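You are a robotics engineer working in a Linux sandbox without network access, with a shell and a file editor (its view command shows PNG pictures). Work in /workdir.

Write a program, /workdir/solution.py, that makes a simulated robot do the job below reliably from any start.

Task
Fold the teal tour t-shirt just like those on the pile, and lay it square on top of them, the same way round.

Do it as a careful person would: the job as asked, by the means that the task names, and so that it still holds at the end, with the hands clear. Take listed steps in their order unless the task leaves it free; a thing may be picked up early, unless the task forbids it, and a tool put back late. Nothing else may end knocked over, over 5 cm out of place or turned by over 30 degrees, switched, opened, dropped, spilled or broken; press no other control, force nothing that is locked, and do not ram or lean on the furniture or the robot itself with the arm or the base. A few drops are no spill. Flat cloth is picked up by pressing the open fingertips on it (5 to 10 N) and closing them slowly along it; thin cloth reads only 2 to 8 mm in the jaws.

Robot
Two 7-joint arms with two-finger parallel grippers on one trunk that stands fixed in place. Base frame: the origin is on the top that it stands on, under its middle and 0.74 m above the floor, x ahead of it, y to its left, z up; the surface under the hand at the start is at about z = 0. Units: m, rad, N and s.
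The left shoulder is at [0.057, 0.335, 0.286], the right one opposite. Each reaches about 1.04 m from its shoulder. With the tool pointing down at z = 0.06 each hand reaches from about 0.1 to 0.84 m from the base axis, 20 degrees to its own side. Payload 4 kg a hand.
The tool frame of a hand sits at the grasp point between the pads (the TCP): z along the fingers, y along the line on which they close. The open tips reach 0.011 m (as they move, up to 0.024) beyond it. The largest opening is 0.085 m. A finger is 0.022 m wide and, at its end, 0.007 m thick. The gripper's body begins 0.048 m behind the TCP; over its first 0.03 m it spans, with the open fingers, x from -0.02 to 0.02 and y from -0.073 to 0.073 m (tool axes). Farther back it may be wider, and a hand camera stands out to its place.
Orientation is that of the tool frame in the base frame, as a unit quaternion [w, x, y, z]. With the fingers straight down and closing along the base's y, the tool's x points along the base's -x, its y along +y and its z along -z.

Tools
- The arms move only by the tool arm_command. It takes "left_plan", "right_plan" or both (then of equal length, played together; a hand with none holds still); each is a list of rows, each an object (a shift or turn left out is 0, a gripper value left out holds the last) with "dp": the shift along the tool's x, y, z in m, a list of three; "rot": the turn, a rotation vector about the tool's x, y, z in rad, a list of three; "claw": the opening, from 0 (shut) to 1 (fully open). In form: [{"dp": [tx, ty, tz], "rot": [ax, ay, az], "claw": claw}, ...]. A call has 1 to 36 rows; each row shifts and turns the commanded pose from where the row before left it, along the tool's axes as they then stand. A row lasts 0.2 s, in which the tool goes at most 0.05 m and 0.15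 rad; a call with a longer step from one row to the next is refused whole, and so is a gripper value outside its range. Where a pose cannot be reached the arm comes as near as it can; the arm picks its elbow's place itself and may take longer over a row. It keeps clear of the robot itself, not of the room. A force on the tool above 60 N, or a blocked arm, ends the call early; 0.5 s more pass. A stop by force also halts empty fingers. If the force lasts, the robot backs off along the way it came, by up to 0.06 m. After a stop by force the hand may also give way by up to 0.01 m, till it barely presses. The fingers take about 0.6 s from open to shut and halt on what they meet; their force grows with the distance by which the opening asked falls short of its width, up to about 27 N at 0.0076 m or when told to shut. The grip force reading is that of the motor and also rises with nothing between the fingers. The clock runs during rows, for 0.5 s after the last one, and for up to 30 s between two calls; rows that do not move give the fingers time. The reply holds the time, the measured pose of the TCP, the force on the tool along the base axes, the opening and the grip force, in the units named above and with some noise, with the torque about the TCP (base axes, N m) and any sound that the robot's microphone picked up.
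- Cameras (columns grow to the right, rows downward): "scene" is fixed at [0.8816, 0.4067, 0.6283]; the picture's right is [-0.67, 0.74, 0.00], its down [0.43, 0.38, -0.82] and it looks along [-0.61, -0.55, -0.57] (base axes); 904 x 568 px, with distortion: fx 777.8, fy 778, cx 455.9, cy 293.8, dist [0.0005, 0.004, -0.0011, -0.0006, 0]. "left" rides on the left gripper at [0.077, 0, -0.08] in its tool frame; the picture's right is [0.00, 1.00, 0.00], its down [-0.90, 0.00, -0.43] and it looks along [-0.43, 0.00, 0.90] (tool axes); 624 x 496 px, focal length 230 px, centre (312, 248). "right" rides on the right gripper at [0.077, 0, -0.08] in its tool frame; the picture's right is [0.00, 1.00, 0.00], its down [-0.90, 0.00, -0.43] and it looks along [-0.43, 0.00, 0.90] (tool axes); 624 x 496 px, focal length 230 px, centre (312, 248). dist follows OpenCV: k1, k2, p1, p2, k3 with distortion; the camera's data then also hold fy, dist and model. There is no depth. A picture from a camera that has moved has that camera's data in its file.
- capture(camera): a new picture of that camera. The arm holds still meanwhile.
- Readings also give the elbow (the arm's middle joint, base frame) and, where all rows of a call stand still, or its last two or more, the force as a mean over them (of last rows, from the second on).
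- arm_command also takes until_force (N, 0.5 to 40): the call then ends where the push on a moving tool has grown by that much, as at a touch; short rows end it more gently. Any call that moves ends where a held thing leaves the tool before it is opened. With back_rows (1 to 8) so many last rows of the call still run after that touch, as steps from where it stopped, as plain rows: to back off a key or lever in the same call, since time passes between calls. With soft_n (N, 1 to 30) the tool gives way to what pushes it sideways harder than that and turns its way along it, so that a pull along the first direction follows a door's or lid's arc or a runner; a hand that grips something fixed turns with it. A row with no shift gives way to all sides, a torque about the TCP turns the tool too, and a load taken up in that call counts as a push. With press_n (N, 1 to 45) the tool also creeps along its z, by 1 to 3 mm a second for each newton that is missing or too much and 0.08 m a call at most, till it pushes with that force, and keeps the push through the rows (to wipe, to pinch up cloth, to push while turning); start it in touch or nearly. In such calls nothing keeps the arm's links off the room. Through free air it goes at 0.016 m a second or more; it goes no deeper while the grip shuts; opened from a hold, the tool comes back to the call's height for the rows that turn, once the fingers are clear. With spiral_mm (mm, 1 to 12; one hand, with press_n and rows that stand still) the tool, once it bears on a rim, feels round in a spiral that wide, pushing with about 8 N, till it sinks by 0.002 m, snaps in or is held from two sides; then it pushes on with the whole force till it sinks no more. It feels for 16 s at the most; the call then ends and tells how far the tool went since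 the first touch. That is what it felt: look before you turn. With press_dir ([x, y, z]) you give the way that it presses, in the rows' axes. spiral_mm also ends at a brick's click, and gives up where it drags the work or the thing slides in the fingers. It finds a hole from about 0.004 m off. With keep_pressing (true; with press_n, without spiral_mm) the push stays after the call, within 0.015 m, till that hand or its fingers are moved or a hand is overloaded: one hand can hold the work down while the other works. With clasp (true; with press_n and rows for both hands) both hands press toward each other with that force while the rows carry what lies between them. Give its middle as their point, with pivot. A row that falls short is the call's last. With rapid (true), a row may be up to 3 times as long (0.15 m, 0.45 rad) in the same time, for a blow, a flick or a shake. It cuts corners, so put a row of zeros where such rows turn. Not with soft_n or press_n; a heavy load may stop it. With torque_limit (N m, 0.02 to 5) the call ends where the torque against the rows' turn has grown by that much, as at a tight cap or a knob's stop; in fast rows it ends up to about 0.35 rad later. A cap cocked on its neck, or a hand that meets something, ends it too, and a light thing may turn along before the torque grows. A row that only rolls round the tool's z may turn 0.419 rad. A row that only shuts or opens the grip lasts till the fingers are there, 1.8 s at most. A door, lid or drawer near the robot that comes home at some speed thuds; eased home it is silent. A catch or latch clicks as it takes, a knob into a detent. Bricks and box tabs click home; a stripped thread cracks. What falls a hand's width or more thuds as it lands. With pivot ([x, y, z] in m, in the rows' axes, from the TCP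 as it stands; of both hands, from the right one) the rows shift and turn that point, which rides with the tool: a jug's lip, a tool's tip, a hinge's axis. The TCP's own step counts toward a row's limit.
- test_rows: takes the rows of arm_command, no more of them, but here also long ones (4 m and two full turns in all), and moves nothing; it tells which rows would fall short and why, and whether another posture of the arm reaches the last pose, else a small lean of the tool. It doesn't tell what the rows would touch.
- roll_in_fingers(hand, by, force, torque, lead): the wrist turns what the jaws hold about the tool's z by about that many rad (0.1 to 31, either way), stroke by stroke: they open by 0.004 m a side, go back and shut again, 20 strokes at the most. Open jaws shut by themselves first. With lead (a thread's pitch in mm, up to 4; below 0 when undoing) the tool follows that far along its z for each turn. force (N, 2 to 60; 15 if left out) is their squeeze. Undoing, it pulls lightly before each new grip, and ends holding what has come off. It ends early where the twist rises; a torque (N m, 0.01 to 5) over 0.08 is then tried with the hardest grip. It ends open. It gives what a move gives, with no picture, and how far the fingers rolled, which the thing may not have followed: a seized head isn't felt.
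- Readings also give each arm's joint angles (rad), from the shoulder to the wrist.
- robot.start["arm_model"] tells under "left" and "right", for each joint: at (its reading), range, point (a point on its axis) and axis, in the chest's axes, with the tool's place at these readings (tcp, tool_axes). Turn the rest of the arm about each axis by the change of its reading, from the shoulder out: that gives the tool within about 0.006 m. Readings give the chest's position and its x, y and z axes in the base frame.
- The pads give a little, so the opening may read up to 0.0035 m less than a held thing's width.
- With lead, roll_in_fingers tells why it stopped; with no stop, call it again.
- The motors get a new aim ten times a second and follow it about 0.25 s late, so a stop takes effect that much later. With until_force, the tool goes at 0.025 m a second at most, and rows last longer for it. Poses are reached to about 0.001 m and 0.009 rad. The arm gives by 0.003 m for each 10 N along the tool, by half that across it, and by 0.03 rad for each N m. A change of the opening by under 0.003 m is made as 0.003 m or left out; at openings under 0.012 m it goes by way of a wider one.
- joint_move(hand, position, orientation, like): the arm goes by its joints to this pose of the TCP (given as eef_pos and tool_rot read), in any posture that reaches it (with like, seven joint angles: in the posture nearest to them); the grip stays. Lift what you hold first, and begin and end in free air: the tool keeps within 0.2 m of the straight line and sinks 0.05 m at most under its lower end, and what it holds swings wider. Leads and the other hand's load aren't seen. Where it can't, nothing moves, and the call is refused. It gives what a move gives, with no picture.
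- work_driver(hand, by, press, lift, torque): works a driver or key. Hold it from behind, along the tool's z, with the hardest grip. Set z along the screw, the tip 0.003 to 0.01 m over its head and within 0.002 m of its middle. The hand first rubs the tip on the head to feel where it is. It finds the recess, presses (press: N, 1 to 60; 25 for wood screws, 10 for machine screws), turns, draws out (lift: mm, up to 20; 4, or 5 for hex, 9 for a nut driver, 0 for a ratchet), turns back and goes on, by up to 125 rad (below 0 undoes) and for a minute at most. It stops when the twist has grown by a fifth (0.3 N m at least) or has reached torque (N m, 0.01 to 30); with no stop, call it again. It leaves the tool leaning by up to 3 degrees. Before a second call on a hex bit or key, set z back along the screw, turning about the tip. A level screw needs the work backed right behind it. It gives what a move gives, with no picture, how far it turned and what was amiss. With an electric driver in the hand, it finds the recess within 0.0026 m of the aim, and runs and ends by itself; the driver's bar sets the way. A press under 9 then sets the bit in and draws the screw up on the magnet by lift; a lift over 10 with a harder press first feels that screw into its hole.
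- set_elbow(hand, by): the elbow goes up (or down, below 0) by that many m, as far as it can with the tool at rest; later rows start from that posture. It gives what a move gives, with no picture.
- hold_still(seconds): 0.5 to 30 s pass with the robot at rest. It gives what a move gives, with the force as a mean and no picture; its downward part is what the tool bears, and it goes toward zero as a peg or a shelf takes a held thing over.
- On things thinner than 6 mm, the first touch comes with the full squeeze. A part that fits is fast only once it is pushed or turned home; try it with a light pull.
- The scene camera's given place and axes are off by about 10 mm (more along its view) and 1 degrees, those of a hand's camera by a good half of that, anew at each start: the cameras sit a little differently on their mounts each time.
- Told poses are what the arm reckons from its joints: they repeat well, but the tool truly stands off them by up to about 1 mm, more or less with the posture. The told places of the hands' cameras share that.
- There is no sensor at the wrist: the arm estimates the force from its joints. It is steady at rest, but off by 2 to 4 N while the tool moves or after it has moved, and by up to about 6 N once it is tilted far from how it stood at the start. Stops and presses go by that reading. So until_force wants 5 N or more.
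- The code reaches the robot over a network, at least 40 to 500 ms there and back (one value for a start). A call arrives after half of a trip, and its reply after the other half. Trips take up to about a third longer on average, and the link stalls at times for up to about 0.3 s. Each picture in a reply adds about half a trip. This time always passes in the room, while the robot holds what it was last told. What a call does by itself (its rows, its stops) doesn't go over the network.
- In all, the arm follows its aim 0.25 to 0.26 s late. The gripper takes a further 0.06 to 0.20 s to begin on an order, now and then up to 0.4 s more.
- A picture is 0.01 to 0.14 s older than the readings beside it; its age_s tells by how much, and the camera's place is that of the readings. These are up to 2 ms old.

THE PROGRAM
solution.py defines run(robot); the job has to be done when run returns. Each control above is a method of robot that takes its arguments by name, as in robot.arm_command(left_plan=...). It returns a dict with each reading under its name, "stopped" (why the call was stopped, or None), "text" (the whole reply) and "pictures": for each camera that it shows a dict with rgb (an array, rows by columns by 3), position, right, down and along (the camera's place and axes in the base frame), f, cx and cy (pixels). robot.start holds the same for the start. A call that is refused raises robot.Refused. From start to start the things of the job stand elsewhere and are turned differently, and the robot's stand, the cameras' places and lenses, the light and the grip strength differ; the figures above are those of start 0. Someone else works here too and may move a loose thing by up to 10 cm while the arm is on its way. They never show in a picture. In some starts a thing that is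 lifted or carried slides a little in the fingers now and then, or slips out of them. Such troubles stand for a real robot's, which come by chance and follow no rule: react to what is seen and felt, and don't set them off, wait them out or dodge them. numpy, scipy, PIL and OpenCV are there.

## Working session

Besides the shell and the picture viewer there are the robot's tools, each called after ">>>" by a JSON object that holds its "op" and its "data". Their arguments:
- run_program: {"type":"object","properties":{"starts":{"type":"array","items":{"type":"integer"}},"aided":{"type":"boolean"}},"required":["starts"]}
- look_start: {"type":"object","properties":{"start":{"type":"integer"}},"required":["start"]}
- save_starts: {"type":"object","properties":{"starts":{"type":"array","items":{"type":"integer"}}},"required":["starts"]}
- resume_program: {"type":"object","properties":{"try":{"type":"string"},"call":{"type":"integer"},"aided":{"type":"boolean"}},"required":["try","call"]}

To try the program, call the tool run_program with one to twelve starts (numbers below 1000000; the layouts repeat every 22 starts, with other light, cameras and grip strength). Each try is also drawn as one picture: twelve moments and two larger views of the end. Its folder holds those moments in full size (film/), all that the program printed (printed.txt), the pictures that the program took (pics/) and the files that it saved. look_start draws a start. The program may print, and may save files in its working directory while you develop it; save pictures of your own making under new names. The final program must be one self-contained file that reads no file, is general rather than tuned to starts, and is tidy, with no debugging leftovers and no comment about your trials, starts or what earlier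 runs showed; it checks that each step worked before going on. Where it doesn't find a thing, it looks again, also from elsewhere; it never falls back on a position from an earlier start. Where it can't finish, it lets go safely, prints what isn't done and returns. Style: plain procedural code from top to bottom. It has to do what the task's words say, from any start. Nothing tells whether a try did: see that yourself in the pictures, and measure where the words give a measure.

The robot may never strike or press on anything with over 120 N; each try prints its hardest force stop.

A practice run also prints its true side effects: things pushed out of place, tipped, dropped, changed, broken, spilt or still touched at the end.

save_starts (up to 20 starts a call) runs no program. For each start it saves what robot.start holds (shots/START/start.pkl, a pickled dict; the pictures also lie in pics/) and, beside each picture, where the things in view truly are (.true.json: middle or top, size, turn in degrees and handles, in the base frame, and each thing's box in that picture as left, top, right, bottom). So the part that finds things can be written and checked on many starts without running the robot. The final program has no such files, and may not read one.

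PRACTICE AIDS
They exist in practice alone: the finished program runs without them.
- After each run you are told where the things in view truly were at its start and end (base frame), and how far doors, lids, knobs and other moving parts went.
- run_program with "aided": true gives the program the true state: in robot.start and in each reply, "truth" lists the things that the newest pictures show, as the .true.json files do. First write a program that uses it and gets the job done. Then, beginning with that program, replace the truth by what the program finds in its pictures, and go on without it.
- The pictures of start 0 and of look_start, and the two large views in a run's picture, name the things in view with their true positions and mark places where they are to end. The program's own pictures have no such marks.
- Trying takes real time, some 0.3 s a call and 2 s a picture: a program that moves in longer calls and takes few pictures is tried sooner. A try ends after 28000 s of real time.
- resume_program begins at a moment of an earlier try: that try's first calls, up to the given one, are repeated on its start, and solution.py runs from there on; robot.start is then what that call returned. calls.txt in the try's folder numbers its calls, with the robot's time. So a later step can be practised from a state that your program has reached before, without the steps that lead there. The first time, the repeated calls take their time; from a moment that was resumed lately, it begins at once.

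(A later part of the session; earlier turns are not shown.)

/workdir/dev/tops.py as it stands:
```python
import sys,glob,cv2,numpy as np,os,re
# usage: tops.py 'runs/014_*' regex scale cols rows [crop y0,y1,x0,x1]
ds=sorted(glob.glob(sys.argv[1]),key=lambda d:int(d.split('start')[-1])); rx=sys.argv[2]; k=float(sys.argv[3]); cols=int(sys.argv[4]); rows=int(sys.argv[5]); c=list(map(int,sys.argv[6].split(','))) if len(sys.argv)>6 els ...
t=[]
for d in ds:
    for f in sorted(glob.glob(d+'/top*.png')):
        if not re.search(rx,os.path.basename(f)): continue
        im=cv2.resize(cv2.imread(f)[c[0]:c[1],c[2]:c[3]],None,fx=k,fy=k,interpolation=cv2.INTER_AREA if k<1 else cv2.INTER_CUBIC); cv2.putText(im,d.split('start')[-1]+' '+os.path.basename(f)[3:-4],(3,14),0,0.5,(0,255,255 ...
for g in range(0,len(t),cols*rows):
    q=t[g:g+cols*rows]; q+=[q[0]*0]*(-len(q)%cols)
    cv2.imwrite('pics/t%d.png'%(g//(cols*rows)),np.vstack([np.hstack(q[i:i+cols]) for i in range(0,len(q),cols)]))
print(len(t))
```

View /workdir/pics/t0.png

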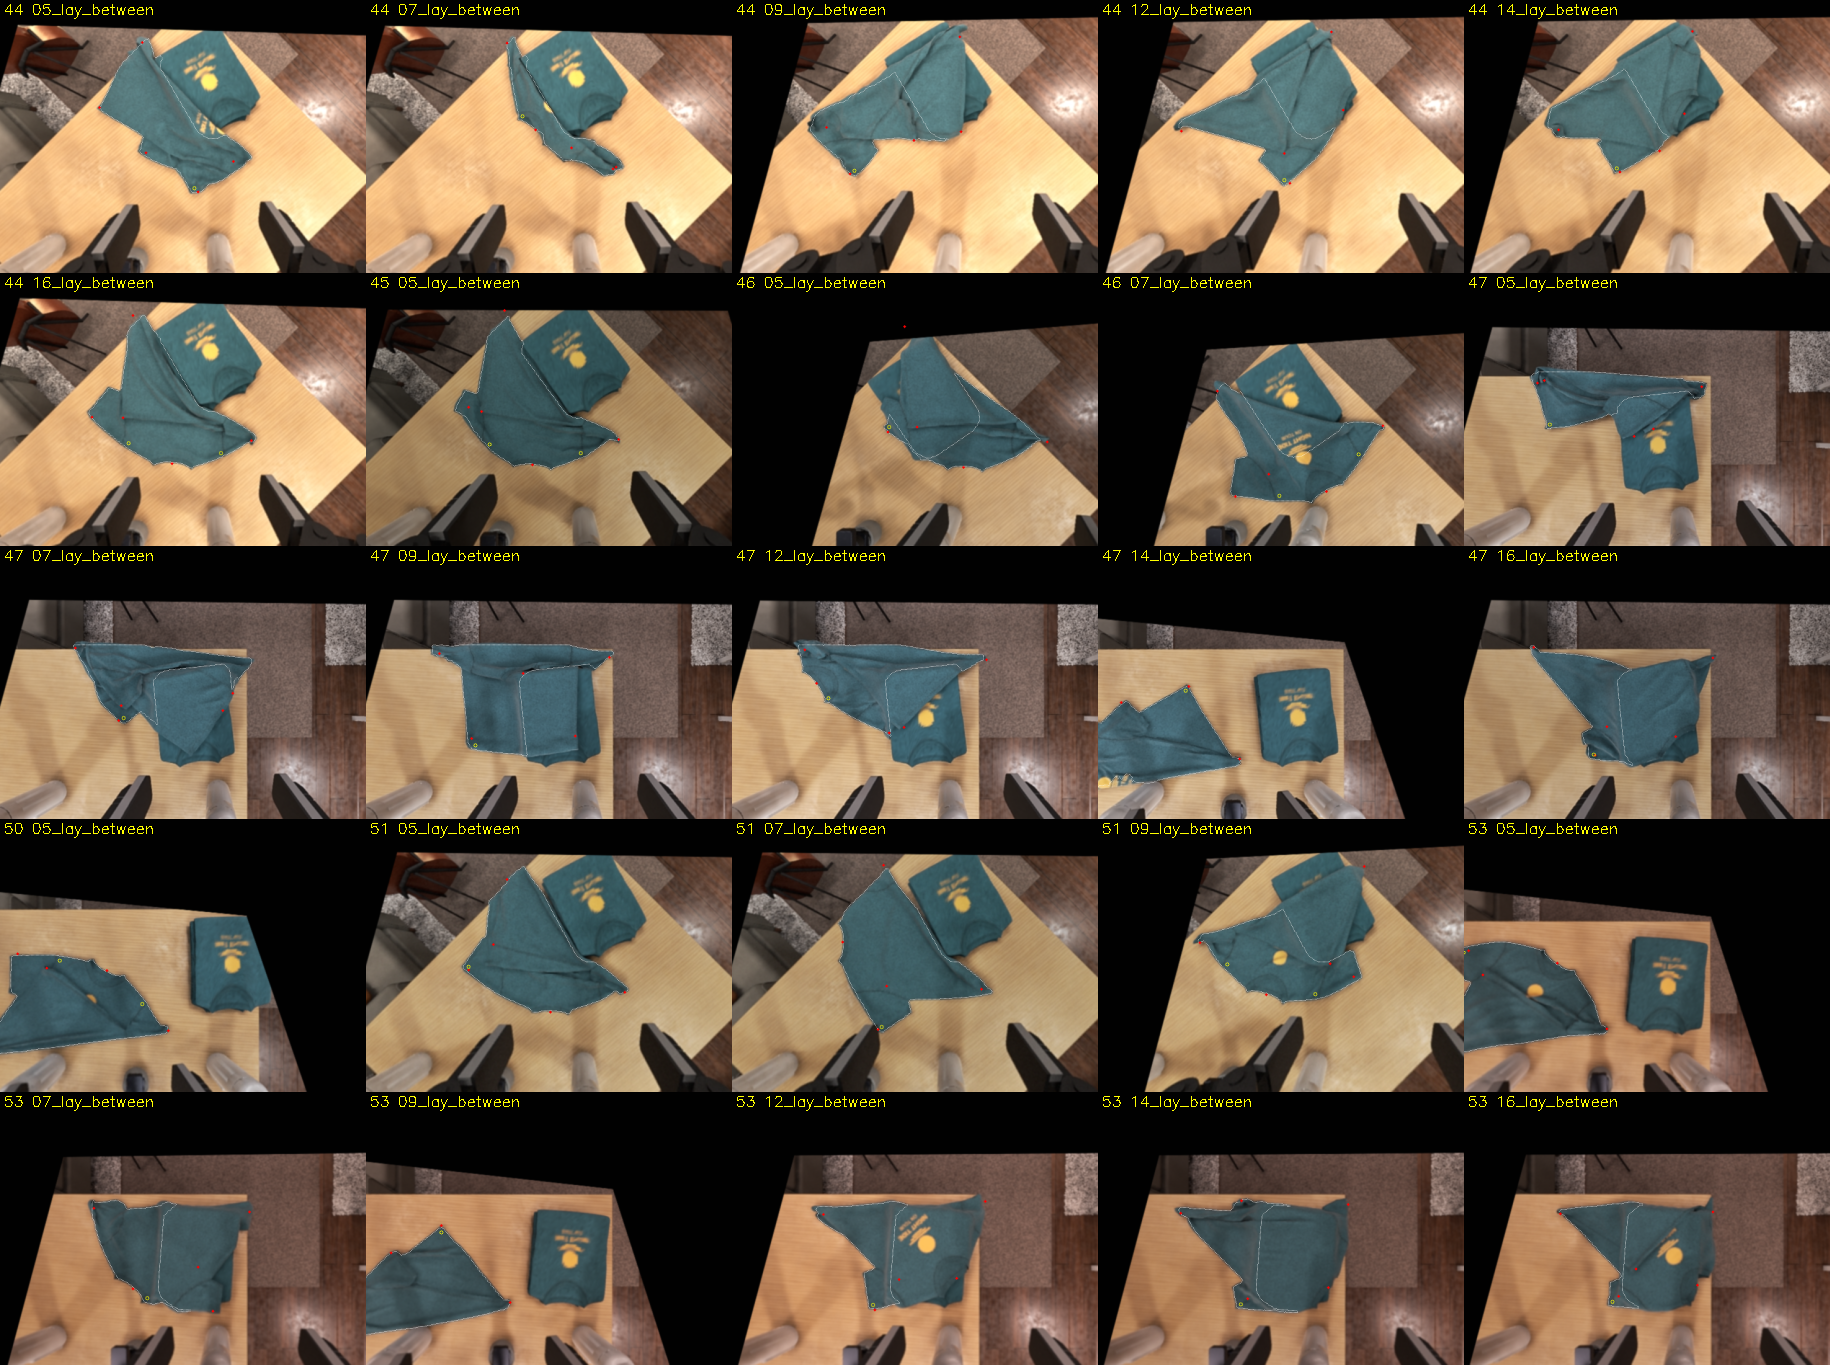

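View /workdir/pics/t1.png

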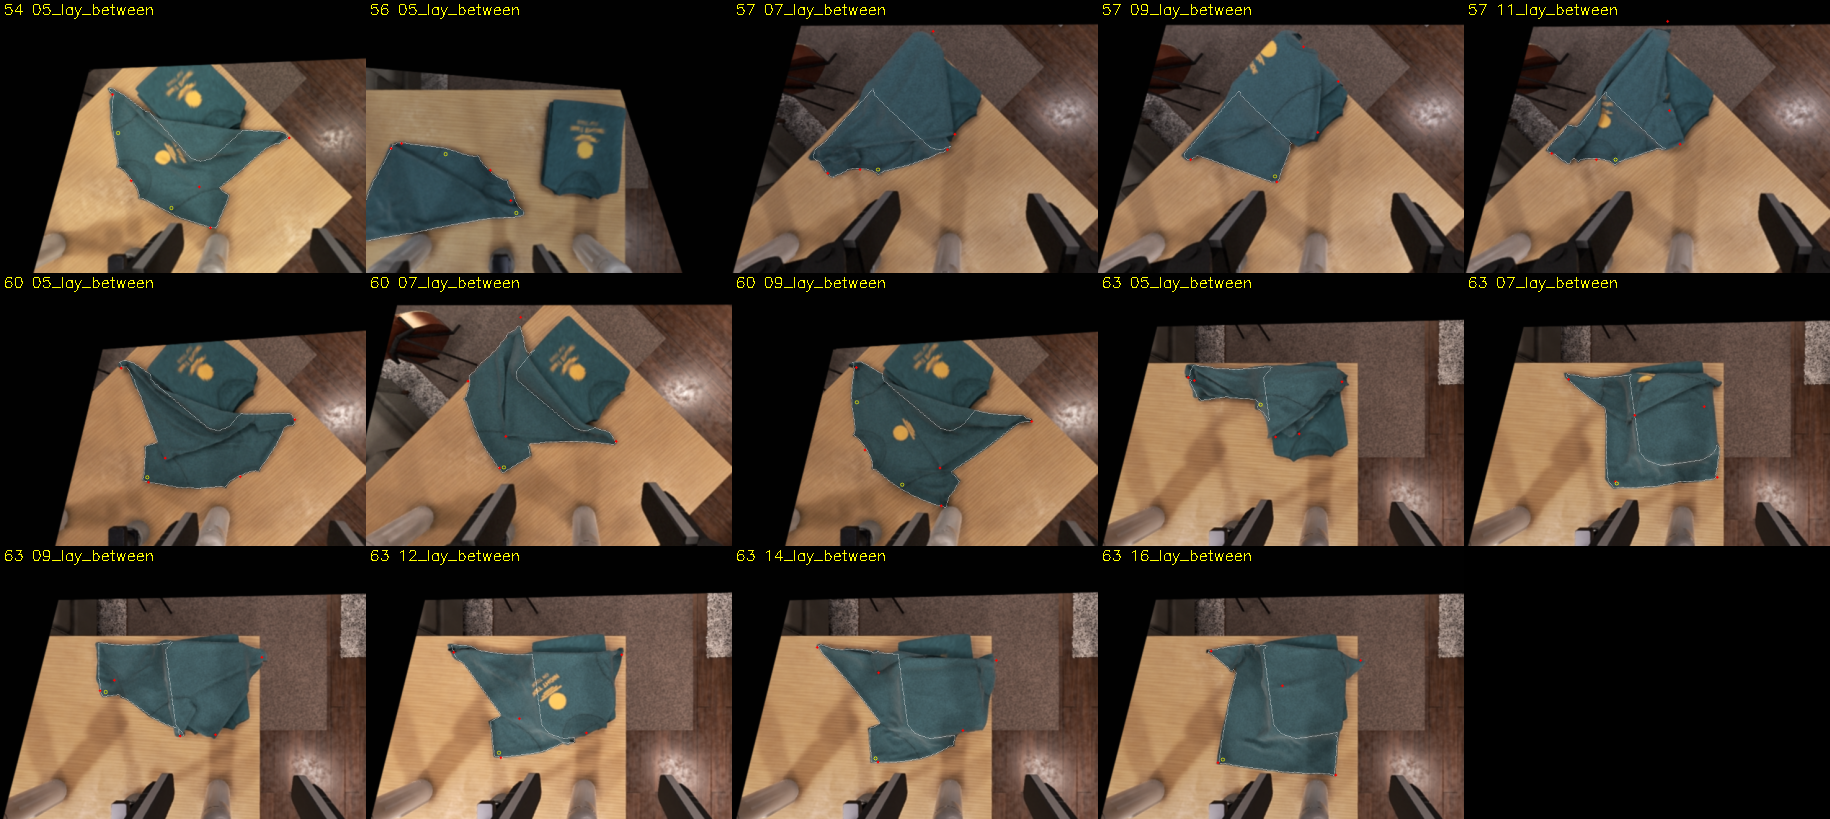

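```bash
cd /workdir; cat dev/e7.py | head -230; ls runs/014_start21 runs/014_start43 | head -80
```

```text
KEYS=[0.6924,0.0092,0.9463,0.9639,1.2625,0.9462,1.1002,0.9063,1.0212,1.2683,1.1127,0.8299]
MID=np.array([0.46,0.0])
def corner(i): return np.array((S['T']['own_corners']+[S['T']['neck']])[i][:2])
def tip_spot(t,inset=0.02):
    pts=S['pts']; d=unit(pts[np.linalg.norm(pts-t,axis=1)<0.06].mean(0)-t); return t+inset*d,perp(d)
def far_end(h,anchor):
    look('end',[h],{h:[anchor[0]-0.1,anchor[1]+SIDE[h]*0.06,0.36]}); pts=S['pts']; o=tip(OTHER[h])[:2]
    pts=pts[(pts-o)@unit(anchor-o)>0]; s=tip_spot(pts[np.linalg.norm(pts-o,axis=1).argmax()]); draw(S['im'],'end',[s[0]]); return s
def at(F,u,v): return F[0]+u*perp(F[1])+v*F[1]
def frame(name):
    look(name); e,x=find_collar(S['mask'],corner(4)); P=find_print(S['im'],S['mask']); C=(x[:2],vec(x[2])); S['collar']=(e,x)
    F=P if P is not None and (e>0.003 or name!='diag') else C
    if P is not None and e<0.003 and np.linalg.norm(P[0]-C[0])<0.02: F=((P[0]+C[0])/2,unit(P[1]+C[1]))
    U,V=(S['pts']-F[0])@perp(F[1]),(S['pts']-F[0])@F[1]; S['UV']=U,V; S['face']=P is not None
    log('  FRAME',name,'rms %.4f'%e,np.round(x,3).tolist(),'print',P and (np.round(P[0],3).tolist(),round(ang(P[1]),3)),'u %.3f %.3f v %.3f %.3f'%(U.min(),U.max(),V.min(),V.max()),'truth',[np.round([(corner(i)-F[0])@perp(F[1]),(corner(i)-F[0])@F[1]],3).tolist() for i in range(5)],S['T']['top_z'])
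    draw(S['im'],name,[at(F,u,v) for u,v in((0.077,0),(-0.077,0),(0.14,0.034),(-0.14,0.034),(0.14,0.36),(-0.14,0.36))]); return F
def grab(a,b,opts,n,turn=None,**kw):
    """returns target hand-line angle and body direction"""
    cost=lambda p,q:np.linalg.norm(p-SH['left'])+np.linalg.norm(q-SH['right'])
    if cost(a[0],b[0])>cost(b[0],a[0]): a,b=b,a
    a0=ang(a[0]-b[0]); a1=min(np.radians(opts),key=lambda t:abs(wrap(t-a0))); da=wrap(a1-a0)
    tw={h:turn*np.sign(perp(SIDE[h]*vec(a0))@-n) for h in HANDS} if turn else {h:0 for h in HANDS}; S['twist']=tw
    if not pinch({'left':a,'right':b},turn={h:da+tw[h] for h in HANDS},**kw): log('  PINCH FAILED')
    if time.time()-S['t0']>3400: raise TimeoutError
    return a1,perp(vec(a1))*np.sign(perp(vec(a0))@n)
def shoulder(s,u,inset=0.02):
    x=S['collar'][1]; d=vec(x[2]); a=x[3 if s>0 else 4]; run=(u-0.077)/np.cos(0.47); t=s*perp(d)*np.cos(a)+d*np.sin(a); i=d*np.cos(a)-s*perp(d)*np.sin(a)
    return x[:2]+s*0.077*x[5]*perp(d)+run*t+inset*i,i
def diag_lay():
    path({h:(np.r_[tip(h)[:2],0.2],) for h in HANDS}|{'v':0.07},tag='level')
    w=hands()[2]; hoist(np.zeros(2),0.5,0,max(w,0.62)); w=stretch(0.2)
    T=S['T']['own_corners']; D={h:[np.linalg.norm(np.array(q)-tip(h)) for q in T] for h in HANDS}; k=min(((0,2),(1,3),(2,0),(3,1)),key=lambda k:D['left'][k[0]]+D['right'][k[1]]); S['held']=k
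    n=np.array([-1.0,0]) if k[0] in(1,2) else np.array([1.0,0]); log('  HELD',k,round(D['left'][k[0]],3),round(D['right'][k[1]],3))
    lay(np.array([0.66 if n[0]<0 else 0.27,-0.06]),np.pi/2,n,0.43,w1=w)
def hang(h,L,drag=False):
    o=OTHER[h]; y=0.18 if h=='right' else -0.3
    if tip(o)[2]<0.4 or SIDE[o]*tip(o)[1]<0.45: path({o:(tip(o)+[0,0,0.005],None,0.06)},{o:(tip(o)+[0,0,0.01],),'n':2},{o:([0.3,SIDE[o]*0.6,0.45],0)},tag='park')
    dip(h,[0.45,y-SIDE[h]*0.1*drag],[0,SIDE[h]],L,drag=drag)
    if not pinch({o:far_end(o,np.array([0.45,y]))},0.045): raise Dropped('no pinch')
def one(spot):
    h='left' if spot[0][1]>0.05 else 'right'
    if not pinch({h:spot},0.045): raise Dropped('no pinch')
    return h
def unfold(first,drag):
    look('heap'); N=corner(4); d=unit(np.array(S['T']['centre'][:2])-N); pts=S['pts']
    h=one((N+0.015*d,perp(d)) if first else tip_spot(pts[np.linalg.norm(pts-pts.mean(0),axis=1).argmax()]))
    hang(h,0.64 if first else 0.72); hang(OTHER[h],0.74,drag); diag_lay()
    for _ in range(3):
        F=frame('diag')
        if S['collar'][0]<0.004 and np.linalg.norm(S['collar'][1][:2]-corner(4))<0.04 and min(S['collar'][1][3:5])>0.2: return F
        pts=S['pts']; u=corner(5-max(S['held'])); hang(one(tip_spot(pts[np.linalg.norm(pts-u,axis=1).argmin()])),0.76,True); diag_lay()
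    raise Dropped('no collar')
def length(u):
    U,V=S['UV']; return np.percentile(V[abs(U-u)<0.012],99.5)
def half(F,u=0.19,twist=None,L=0.36):
    p,q=shoulder(1,u,0.016),shoulder(-1,u,0.016); w=np.linalg.norm(p[0]-q[0]); v=0.066+(u-0.206)*0.55+0.014
    a,n=grab(p,q,[55,125],F[1],turn=twist); hoist(F[1],0.68,0.2,w-0.02); w=stretch(0.08,5)
    lay(MID-0.1*n,a,n,0.65-v,L-v-0.012,w1=w,twist=S['twist'],shots=True); return frame('half')
def full(F):
    a,n=grab(shoulder(1,0.19),shoulder(-1,0.19),[25,155],F[1]); hoist(F[1],0.68,0.2,0.35); w=stretch(0.06,5)
    lay(MID-0.24*n,a,n,0.57,w1=w); return frame('full')
def side(F,W=None):
    U,V=S['UV']; k=(V+0.5*abs(U)).argmax(); s=np.sign(U[k]); p=shoulder(s,0.195)[0],perp(F[1]); q=tip_spot(S['pts'][k])[0],perp(F[1])
    n0=perp(unit(q[0]-p[0])); n0*=np.sign(n0@(S['pts'].mean(0)-p[0]))
    a,n=grab(p,q,[90],n0); hoist(n0,0.6,0.15,0.54); w=stretch(0.1)
    if W: lay(MID-0.17*n,a,n,0.42,W,lead=0.13,w1=w)
    else: lay(MID-(0.25 if n[0]>0 else 0.29)*n,a,n,0.5,w1=w)
    return frame('side')
def jap(F,v0,v1=None,s=None,z0=0.0,lead=0.13):
    U,V=S['UV']; l=perp(F[1])
    if s is None:
        s=-np.sign(l[0]); room={k:np.percentile(k*U[(V>0.3)],99) for k in(1,-1)}
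        if room[s]<0.19 and room[-s]>0.2: s=-s
    S['s']=s; u1=s*0.14
    if v1 is None and length(u1)>0.5: u1=s*(np.percentile(s*U[V>length(u1)-0.06],99.5)-0.093)
    if v1 is None: v1=length(u1)-0.015
    p,q=at(F,s*0.14,v0),at(F,u1,v1); n0=-s*l
    a,n=grab((p,l),(q,l),[72,108] if v1>0.45 else [55,125],n0,z0=z0); hoist(n0,0.53,0.25)
    lay(MID-0.125*n,a,n,0.353,0.265,lead=lead,z1=0.014+z0,shots=True); return frame('jap')
def tuck_v(): return max(0.05,2*length(0)-0.653+0.028)
def across(F,v,u,name,z0=0.004,least=0.004):
    a,n=grab((at(F,u,v),F[1]),(at(F,-u,v),F[1]),[70,110],-F[1],z0=z0,least=least); hoist(-F[1],v+0.06,0.2)
    lay(MID-0.17*n,a,n,v-0.015,z1=0.02,shots=True); return frame(name)
def by_fold(F): return across(F,length(0)-0.018,0.11,'byfold',0.006)
def by_collar(F):
    v=tuck_v(); a,n=grab((at(F,0.11,v),F[1]),(at(F,-0.11,v),F[1]),[70,110],F[1],z0=0.005,least=0.004); hoist(F[1],0.36,0.18)
    lay(MID-0.11*n,a,n,0.345-v,z1=0.02,shots=True); return frame('bycollar')
def e1(F,u=0.105,v=0.062,twist=None):
    c=perp(F[1]) if twist else F[1]
    a,n=grab((at(F,u,v),c),(at(F,-u,v),c),[70,110],F[1],turn=twist,z0=0 if twist else 0.002); hoist(F[1],0.68,0.25)
    lay(MID-0.11*n,a,n,0.645-v,0.345-v,twist=S['twist'],z1=0.018,shots=True); return frame('e1')
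def run(robot):
    begin(robot); v=int(np.argmin(abs(np.array(KEYS)-robot.start['pictures']['scene']['position'][0]))); v=robot.start.get('variant',v); log('variant',v)
    S['free']=(GY>-0.545)&(GX<0.79)&(GY<0.4)&(GX>0.08); survey()
    for attempt in range(3):
        try:
            F=unfold(attempt==0,v%3>0)
            if v in(3,7,11): F=side(F)
            if v in(3,7):
                F=jap(F,0.048); F=across(F,0.365,0.115,'mid',0.002) if v==3 else e1(F); F=by_collar(F) if v==3 else by_fold(F)
            else:
                u,tw,L={0:(0.19,None,0.36),1:(0.19,0.6,0.35),2:(0.15,0.8,0.36),4:(0.19,None,0.35),5:(0.25,None,0.36),6:(0.19,0.6,0.36),8:(0.15,None,0.35),9:(0.25,0.5,0.36),10:(0.205,None,0.36),11:(0.19,None,0.36)}[v]
                F=half(F,u,tw,L)
                if v in(4,10): F=half(F,u,tw,L)
                F=jap(F,tuck_v(),z0=0.002,lead=0.13 if v%2 else 0.05)
                F=by_collar(F) if v%4<2 else by_fold(F)
                if v in(0,6): F=by_fold(F) if v==0 else by_collar(F)
            break
        except Dropped as e:
            log('DROPPED',e)
            if time.time()-S['t0']>2000: break
            for h in HANDS:
                if gap(h)<0.02 and gap(h)>0.001 and tip(h)[2]>0.1: path({h:([0.45,-0.05,max(0.3,tip(h)[2])],),OTHER[h]:([0.35,-SIDE[h]*0.5,0.4],0,0.06),'v':0.06},{h:([0.45,SIDE[h]*0.12,0.08],),'v':0.07},tag='down')
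            path({h:(None,None,0.06) for h in HANDS},{'n':2},tag='free')
        except Exception as e:
            import traceback; log(traceback.format_exc()); print(repr(e)); break
    print('variant',v)
runs/014_start21:
calls.txt
film
film.png
log.txt
look01_end.pkl
look01_heap.pkl
look02_end.pkl
look03_diag.pkl
look04_end.pkl
look04_heap.pkl
look05_end.pkl
pics
printed.txt
solution.py
top01_end.png
top02_end.png
top03_diag.png
top04_end.png
top05_end.png

runs/014_start43:
calls.txt
film
film.png
log.txt
look01_end.pkl
look01_heap.pkl
look02_end.pkl
look03_diag.pkl
look04_half.pkl
look05_jap.pkl
look06_bycollar.pkl
pics
printed.txt
solution.py
top01_end.png
top02_end.png
top03_diag.png
top04_half.png
top05_jap.png
top06_bycollar.png
```

```bash
cd /workdir; python3 -c "
import cv2;print(cv2.imread('runs/014_start43/top04_half.png').shape)"; python3 dev/tops.py 'runs/014_*' 'side|half|jap|mid|e1|by' 0.8 7 5; cat dev/lib3.py | sed -n 1,400p | grep -n -A28 "^def lay"
```

```text
(320, 420, 3)
35
213:def lay(end,a1,n,C,W=None,lead=0.0,w1=None,z1=0.012,twist=None,drag=0.02,shots=False):
214-    c,a,w,z=hands(); y0=dict(S['yaw']); da=wrap(a1-a); w1=w1 or w; dy={h:da+(twist or {}).get(h,0) for h in HANDS}
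215-    s0=C+drag if W is None else 2*W+0.012-C
216-    pts=[(s0+0.01,C+0.01),(s0-0.05,C-0.04),(0.01,z1+0.012),(0,z1)] if W is None else [(s0-lead-0.01,C+lead+0.01),(W+0.015,C-(W+0.015-s0)),(0.01,z1+0.012),(0,z1)]
217-    c1=end+n*pts[0][0]; zt=pts[0][1]+0.03
218-    path(*[line(c+(c1-c)*u,a+da*u,w+(w1-w)*u,z+(zt-z)*u,{h:dy[h]*u for h in HANDS},y0) for u in smooth(14)],tag='carry')
219-    if shots: [snap(k) for k in('left','right','scene')]
220-    path(*[{**line(end+n*s,a+da,w1,zz,dy,y0),'v':0.042} for s,zz in pts],tag='lay')
221-    let_go(HANDS,back=-0.02*n)
222-def posture(h,p,R,yaw):
223-    w=np.array(p)-0.334*R[:,2]-np.r_[SH[h],0.286]; a=ang(w); r=np.hypot(*w[:2]); d=np.clip(np.hypot(r,w[2]),0.25,0.73)
224-    q2=np.arctan2(r,w[2])-np.arccos((0.4208**2+d*d-0.3143**2)/(2*0.4208*d)); q4=np.pi-np.arccos((0.4208**2+0.3143**2-d*d)/(2*0.4208*0.3143))
225-    return [float(v) for v in(-SIDE[h]*a,q2,0,q4,0,np.pi-q2-q4-np.arctan2(R[:2,2]@vec(a),-R[2,2]),-SIDE[h]*wrap(yaw-a))]
226-def jump(h,p,yaw,pitch=None,R=None):
227-    R=aim(h,p,yaw,pitch) if R is None else R; q=Rot.from_matrix(R).as_quat(); like=posture(h,p,R,yaw)
228-    try: note(S['robot'].joint_move(hand=h,position=[float(v) for v in p-TIP*R[:,2]],orientation=[float(q[3]),*map(float,q[:3])],like=like),'jump'); log('     L',np.round(like,2).tolist())
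229-    except S['robot'].Refused as e: log('REFUSED',h,p,yaw,str(e)[:300]); return False
230-    S['yaw'][h]=yaw; return True
231-
232-def travel(goals):
233-    todo=list(goals)
234-    for _ in range(2): todo=[h for h in todo if not jump(h,goals[h][0],goals[h][1],R=goals[h][2])]
235-    if todo: path({h:(goals[h][0],goals[h][2]) for h in todo},tag='travel')
236-    for h in todo: S['yaw'][h]=goals[h][1]
```

View /workdir/pics/t0.png

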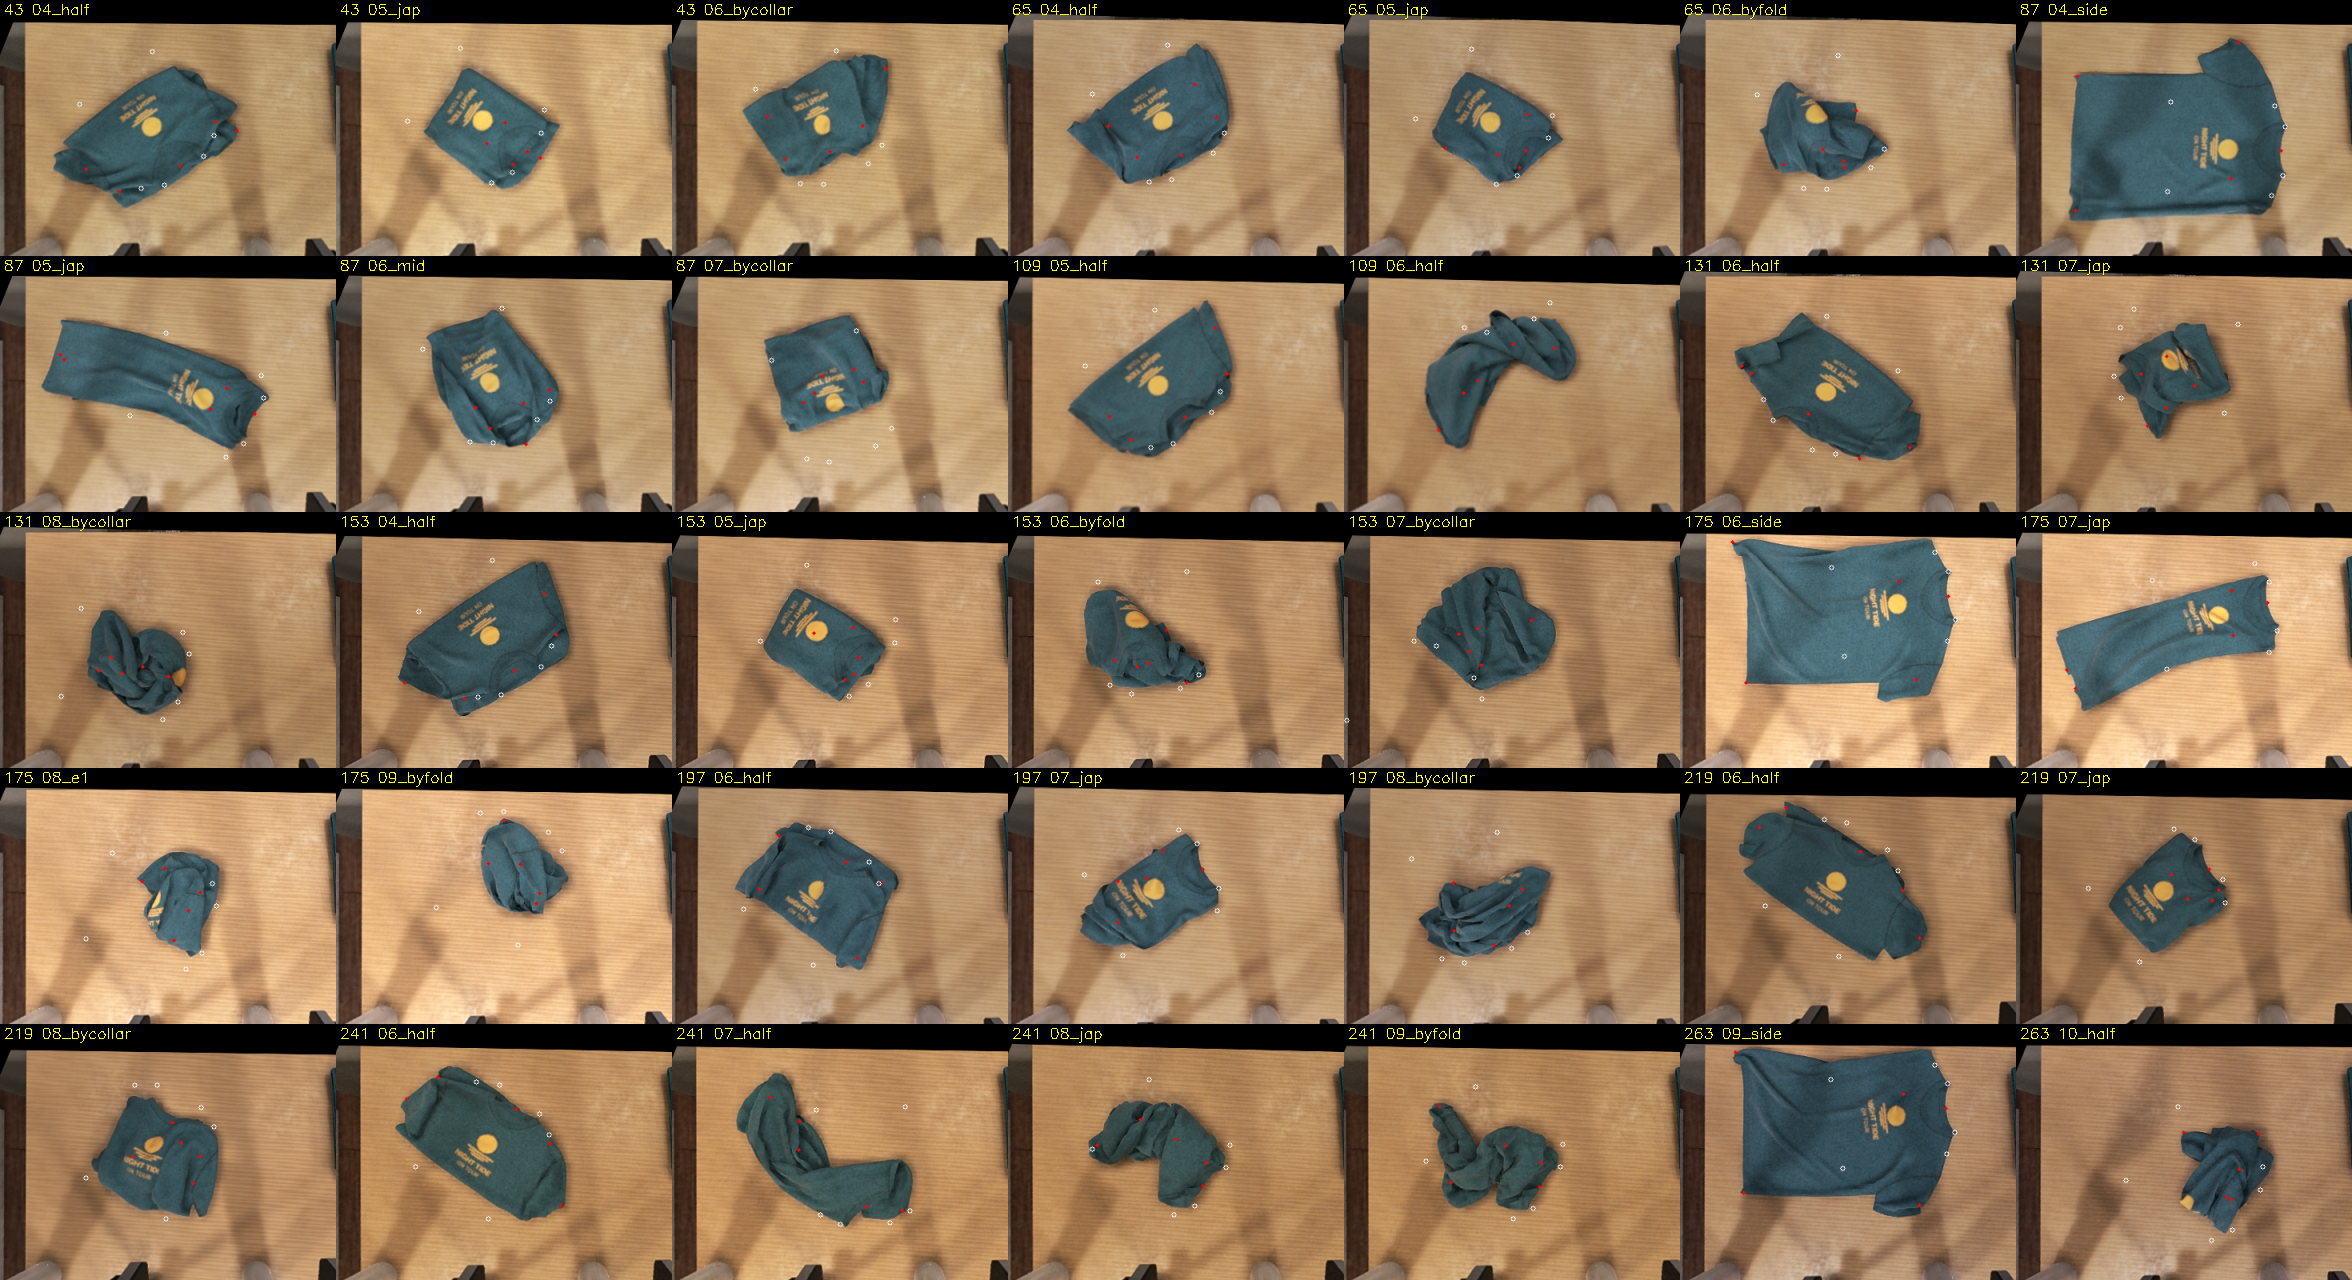

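```bash
cd /workdir; for d in runs/015_*; do echo $d; grep -E "PRINT|RESULT|SAVE .* halve" $d/log.txt | cut -c1-420 | sed -e 's/own_corners.*top_z/top_z/' ; done; grep -E "FRAME (half|jap|side)" runs/014_*/log.txt | sed -e 's/rms.*print//' | cut -c1-260; which gcc cc clang g++ tcc; python3 -c "import numba" ; nproc
```

```text
runs/015_start44
  SAVE 17 halve {'top_z': 0.037, 'corners': [[0.775, 0.114, -0.039], [0.586, 0.288, -0.04], [0.243, 0.011, 0.002], [0.415, -0.212, 0.014]]}
  PRINT [0.61, -0.116] 125.2 u [-0.242, 0.295] vmin 0.005 L [0.324, 0.337, 0.349] top [0.01, 0.009, 0.028, 0.048, 0.058] truth [[-0.231, 0.081], [0.126, 0.043], [0.243, 0.179], [-0.258, 0.113], [0.013, 0.058]]
  RESULT sun [-0.001, 0.197] turn 3.9
  RESULT out 0.055 {'corners': [[0.14, 0.342], [0.133, 0.036], [-0.155, 0.058], [-0.147, 0.396]], 'own_corners': [[0.009, 0.217], [-0.018, 0.119], [-0.046, 0.138], [-0.01, 0.167]], 'neck': [[-0.003, 0.016]]} 0.104
runs/015_start45
  SAVE 6 halve {'top_z': 0.047, 'corners': [[0.725, 0.126, -0.011], [0.555, 0.298, 0.003], [0.218, -0.027, 0.006], [0.407, -0.219, 0.006]]}
  PRINT [0.588, -0.092] 137.5 u [-0.263, 0.257] vmin 0.008 L [0.313, 0.316, 0.313] top [0.022, 0.011, 0.013, 0.017, 0.017] truth [[-0.244, 0.063], [0.141, 0.065], [0.257, 0.17], [-0.268, 0.146], [-0.008, 0.038]]
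  RESULT sun [-0.005, 0.183] turn -0.9
  RESULT out 0.016 {'corners': [[0.126, 0.343], [0.138, 0.044], [-0.132, 0.029], [-0.122, 0.352]], 'own_corners': [[0.076, 0.143], [0.099, 0.08], [-0.036, 0.152], [-0.041, 0.152]], 'neck': [[-0.009, 0.057]]} 0.112
runs/015_start46
  SAVE 8 halve {'top_z': 0.09, 'corners': [[0.309, 0.289, 0.015], [0.097, 0.093, 0.007], [0.359, -0.241, 0.069], [0.543, -0.141, 0.066]]}
  PRINT [0.16, -0.113] 34.3 u [-0.177, 0.269] vmin 0.007 L [0.359, 0.364, 0.37] top [0.044, 0.017, 0.025, 0.017, 0.035] truth [[-0.152, 0.149], [0.186, 0.211], [0.217, 0.193], [-0.235, 0.219], [-0.016, 0.019]]
  RESULT sun [0.007, 0.181] turn 3.1
  RESULT out 0.054 {'corners': [[0.125, 0.366], [0.085, 0.038], [-0.12, 0.053], [-0.139, 0.393]], 'own_corners': [[-0.011, 0.192], [0.025, 0.166], [-0.058, 0.125], [-0.034, 0.179]], 'neck': [[-0.04, 0.051]]} 0.11
runs/015_start47
runs/015_start50
  SAVE 6 halve {'top_z': 0.043, 'corners': [[0.616, 0.351, 0.004], [0.367, 0.471, 0.012], [0.231, 0.03, 0.02], [0.433, -0.092, 0.012]]}
  PRINT [0.627, 0.124] 161.9 u [-0.269, 0.282] vmin 0.021 L [0.358, 0.365, 0.366] top [0.042, 0.022, 0.043, 0.026, 0.048] truth [[-0.207, 0.238], [0.192, 0.207], [0.24, 0.182], [-0.258, 0.214], [0.005, 0.036]]
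  RESULT sun [0.008, 0.168] turn 1.0
  RESULT out 0.026 {'corners': [[-0.135, 0.366], [0.129, 0.349], [0.117, 0.064], [-0.152, 0.057]], 'own_corners': [[0.022, 0.122], [0.05, 0.159], [-0.047, 0.155], [-0.046, 0.186]], 'neck': [[-0.003, 0.074]]} 0.114
runs/015_start51
  SAVE 10 halve {'top_z': 0.042, 'corners': [[0.717, -0.067, 0.017], [0.376, 0.213, 0.019], [0.203, 0.01, 0.005], [0.559, -0.258, 0.02]]}
  PRINT [0.333, -0.197] 51.6 u [-0.27, 0.297] vmin 0.014 L [0.358, 0.366, 0.367] top [0.04, 0.014, 0.034, 0.016, 0.044] truth [[-0.25, 0.135], [0.16, 0.178], [0.262, 0.22], [-0.198, 0.185], [0.005, 0.025]]
  RESULT sun [0.012, 0.201] turn 3.2
  RESULT out 0.087 {'corners': [[0.098, 0.396], [0.11, 0.078], [-0.101, 0.065], [-0.156, 0.419]], 'own_corners': [[-0.018, 0.391], [-0.033, 0.364], [-0.067, 0.138], [0.009, 0.198]], 'neck': [[-0.02, 0.064]]} 0.143
runs/015_start53
runs/015_start54
  SAVE 6 halve {'top_z': 0.043, 'corners': [[0.698, 0.106, 0.012], [0.281, 0.316, 0.011], [0.162, 0.062, 0.002], [0.516, -0.121, 0.019]]}
  PRINT [0.311, -0.094] 59.5 u [-0.255, 0.273] vmin 0.005 L [0.348, 0.359, 0.367] top [0.033, 0.007, 0.025, 0.014, 0.048] truth [[-0.238, 0.202], [0.154, 0.134], [0.203, 0.175], [-0.249, 0.242], [-0.006, 0.018]]
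  RESULT sun [0.004, 0.181] turn -3.8
  RESULT out 0.075 {'corners': [[-0.126, 0.417], [0.129, 0.349], [0.134, 0.079], [-0.132, 0.08]], 'own_corners': [[0.016, 0.297], [-0.06, 0.381], [-0.046, 0.138], [0.008, 0.143]], 'neck': [[-0.013, 0.067]]} 0.127
runs/015_start56
  SAVE 6 halve {'top_z': 0.056, 'corners': [[0.703, 0.153, 0.017], [0.24, 0.285, 0.015], [0.17, 0.068, 0.012], [0.588, -0.082, 0.018]]}
  PRINT [0.381, -0.086] 69.7 u [-0.226, 0.283] vmin 0.050 L [0.327, 0.336, 0.34] top [0.055, 0.066, 0.077, 0.089, 0.081] truth [[-0.198, 0.106], [0.182, 0.086], [0.279, 0.182], [-0.121, 0.087], [0.032, 0.128]]
  RESULT sun [-0.013, 0.187] turn 4.9
  RESULT out 0.066 {'corners': [[0.127, 0.343], [0.111, 0.063], [-0.151, 0.089], [-0.132, 0.41]], 'own_corners': [[-0.018, 0.282], [-0.057, 0.381], [-0.066, 0.178], [-0.008, 0.165]], 'neck': [[0.016, 0.131]]} 0.112
runs/015_start57
runs/015_start60
  SAVE 10 halve {'top_z': 0.073, 'corners': [[0.686, -0.024, 0.021], [0.334, 0.278, 0.023], [0.159, 0.08, 0.004], [0.502, -0.204, 0.027]]}
  PRINT [0.265, -0.126] 44.7 u [-0.233, 0.292] vmin 0.008 L [0.347, 0.358, 0.373] top [0.036, 0.008, 0.031, 0.019, 0.051] truth [[-0.213, 0.163], [0.123, 0.167], [0.264, 0.185], [-0.22, 0.216], [0.0, 0.024]]
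  RESULT sun [0.004, 0.176] turn -2.1
  RESULT out 0.060 {'corners': [[-0.159, 0.404], [0.127, 0.368], [0.115, 0.028], [-0.137, 0.057]], 'own_corners': [[0.019, 0.298], [-0.102, 0.379], [-0.058, 0.151], [0.024, 0.156]], 'neck': [[-0.006, 0.033]]} 0.11
runs/015_start63
runs/014_start109/log.txt:  FRAME half  ([0.311, -0.102], np.float64(0.676)) u -0.282 0.254 v -0.003 0.300 truth [[-0.191, 0.064], [0.172, 0.093], [0.177, 0.19], [-0.254, 0.198], [-0.005, 0.041]] 0.048
runs/014_start109/log.txt:  FRAME half  None u -0.172 0.313 v -0.322 0.038 truth [[0.199, -0.162], [0.304, -0.252], [0.143, -0.137], [-0.114, -0.105], [0.007, -0.059]] 0.076
runs/014_start131/log.txt:  FRAME half  ([0.288, 0.12], np.float64(-0.646)) u -0.326 0.292 v 0.017 0.329 truth [[-0.209, 0.068], [0.221, 0.078], [0.258, 0.077], [-0.314, 0.189], [0.002, 0.081]] 0.056
runs/014_start131/log.txt:  FRAME jap  ([0.548, 0.158], np.float64(-1.715)) u -0.245 0.123 v 0.016 0.366 truth [[-0.215, 0.127], [-0.148, 0.179], [-0.07, 0.256], [0.009, 0.156], [-0.057, 0.085]] 0.076
runs/014_start153/log.txt:  FRAME half  ([0.322, -0.105], np.float64(0.608)) u -0.270 0.306 v -0.018 0.302 truth [[-0.173, 0.054], [0.179, 0.054], [0.302, 0.203], [-0.215, 0.18], [-0.001, 0.038]] 0.045
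runs/014_start153/log.txt:  FRAME jap  None u -0.074 0.168 v 0.012 0.341 truth [[0.076, 0.056], [0.101, 0.072], [0.031, 0.23], [-0.049, 0.135], [0.022, 0.07]] 0.05
runs/014_start175/log.txt:  FRAME side  ([0.589, -0.374], np.float64(1.735)) u -0.264 0.298 v -0.002 0.673 truth [[-0.263, 0.654], [0.178, 0.675], [0.244, 0.148], [-0.068, 0.158], [-0.0, 0.011]] 0.033
runs/014_start175/log.txt:  FRAME jap  ([0.554, -0.33], np.float64(1.731)) u -0.099 0.225 v -0.003 0.682 truth [[0.094, 0.669], [0.154, 0.65], [-0.069, 0.119], [0.069, 0.137], [-0.013, 0.015]] 0.036
runs/014_start197/log.txt:  FRAME half  ([0.602, -0.083], np.float64(2.469)) u -0.206 0.264 v -0.024 0.323 truth [[-0.197, 0.112], [0.144, 0.027], [0.233, 0.258], [-0.138, 0.279], [0.02, 0.045]] 0.053
runs/014_start197/log.txt:  FRAME jap  None u -0.119 0.152 v 0.003 0.427 truth [[-0.076, 0.276], [0.041, 0.329], [-0.048, 0.188], [-0.104, 0.107], [0.002, 0.019]] 0.095
runs/014_start219/log.txt:  FRAME half  ([0.635, -0.111], np.float64(2.539)) u -0.319 0.334 v 0.019 0.323 truth [[-0.26, 0.071], [0.189, 0.078], [0.315, 0.168], [-0.292, 0.168], [0.01, 0.051]] 0.041
runs/014_start219/log.txt:  FRAME jap  ([0.563, -0.128], np.float64(2.181)) u -0.120 0.157 v -0.002 0.329 truth [[0.112, 0.064], [0.097, 0.029], [-0.027, 0.123], [0.064, 0.125], [0.026, 0.017]] 0.051
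runs/014_start241/log.txt:  FRAME half  ([0.613, -0.099], np.float64(2.516)) u -0.287 0.307 v 0.017 0.312 truth [[-0.246, 0.093], [0.158, 0.055], [0.298, 0.192], [-0.286, 0.206], [0.011, 0.03]] 0.039
runs/014_start241/log.txt:  FRAME half  None u -0.151 0.383 v -0.000 0.478 truth [[0.283, 0.407], [0.194, 0.327], [-0.117, 0.035], [0.199, 0.238], [-0.004, 0.053]] 0.063
runs/014_start241/log.txt:  FRAME jap  None u -0.139 0.153 v 0.010 0.376 truth [[-0.025, 0.301], [0.122, 0.358], [-0.048, 0.175], [-0.048, 0.058], [0.014, 0.02]] 0.076
runs/014_start263/log.txt:  FRAME side  ([0.587, -0.371], np.float64(1.723)) u -0.269 0.316 v -0.004 0.676 truth [[-0.263, 0.644], [0.175, 0.679], [0.287, 0.139], [-0.064, 0.143], [-0.0, 0.016]] 0.03
runs/014_start263/log.txt:  FRAME half  None u -0.217 0.089 v 0.009 0.296 truth [[-0.086, 0.3], [-0.093, 0.089], [0.001, 0.055], [-0.216, 0.105], [0.003, 0.073]] 0.07
runs/014_start43/log.txt:  FRAME half  ([0.315, -0.101], np.float64(0.63)) u -0.253 0.317 v -0.022 0.303 truth [[-0.208, 0.003], [0.202, 0.067], [0.243, 0.185], [-0.169, 0.066], [0.001, 0.019]] 0.038
runs/014_start43/log.txt:  FRAME jap  ([0.371, -0.123], np.float64(0.941)) u -0.127 0.147 v -0.045 0.296 truth [[-0.011, -0.042], [0.055, 0.014], [-0.036, 0.112], [0.051, 0.118], [-0.005, 0.0]] 0.043
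runs/014_start65/log.txt:  FRAME half  ([0.329, -0.103], np.float64(0.577)) u -0.239 0.251 v 0.013 0.319 truth [[-0.147, 0.089], [0.13, 0.12], [0.153, 0.249], [-0.146, 0.21], [0.011, 0.048]] 0.048
runs/014_start65/log.txt:  FRAME jap  ([0.359, -0.116], np.float64(0.887)) u -0.126 0.148 v -0.038 0.313 truth [[0.053, 0.012], [0.064, 0.088], [0.151, 0.229], [-0.092, 0.097], [-0.002, 0.028]] 0.046
runs/014_start87/log.txt:  FRAME side  ([0.374, -0.359], np.float64(1.523)) u -0.343 0.241 v -0.001 0.665 truth [[-0.207, 0.656], [0.212, 0.643], [0.093, 0.162], [-0.335, 0.155], [-0.002, 0.009]] 0.027
runs/014_start87/log.txt:  FRAME jap  ([0.334, -0.319], np.float64(1.159)) u -0.129 0.172 v -0.013 0.670 truth [[0.061, 0.618], [0.053, 0.637], [-0.058, 0.117], [0.021, 0.137], [-0.021, 0.004]] 0.048
2which: no gcc in (/usr/local/sbin:/usr/local/bin:/usr/sbin:/usr/bin:/sbin:/bin)
which: no cc in (/usr/local/sbin:/usr/local/bin:/usr/sbin:/usr/bin:/sbin:/bin)
which: no clang in (/usr/local/sbin:/usr/local/bin:/usr/sbin:/usr/bin:/sbin:/bin)
which: no g++ in (/usr/local/sbin:/usr/local/bin:/usr/sbin:/usr/bin:/sbin:/bin)
which: no tcc in (/usr/local/sbin:/usr/local/bin:/usr/sbin:/usr/bin:/sbin:/bin)
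Traceback (most recent call last):
  File "<string>", line 1, in <module>
    import numba
ModuleNotFoundError: No module named 'numba'
```

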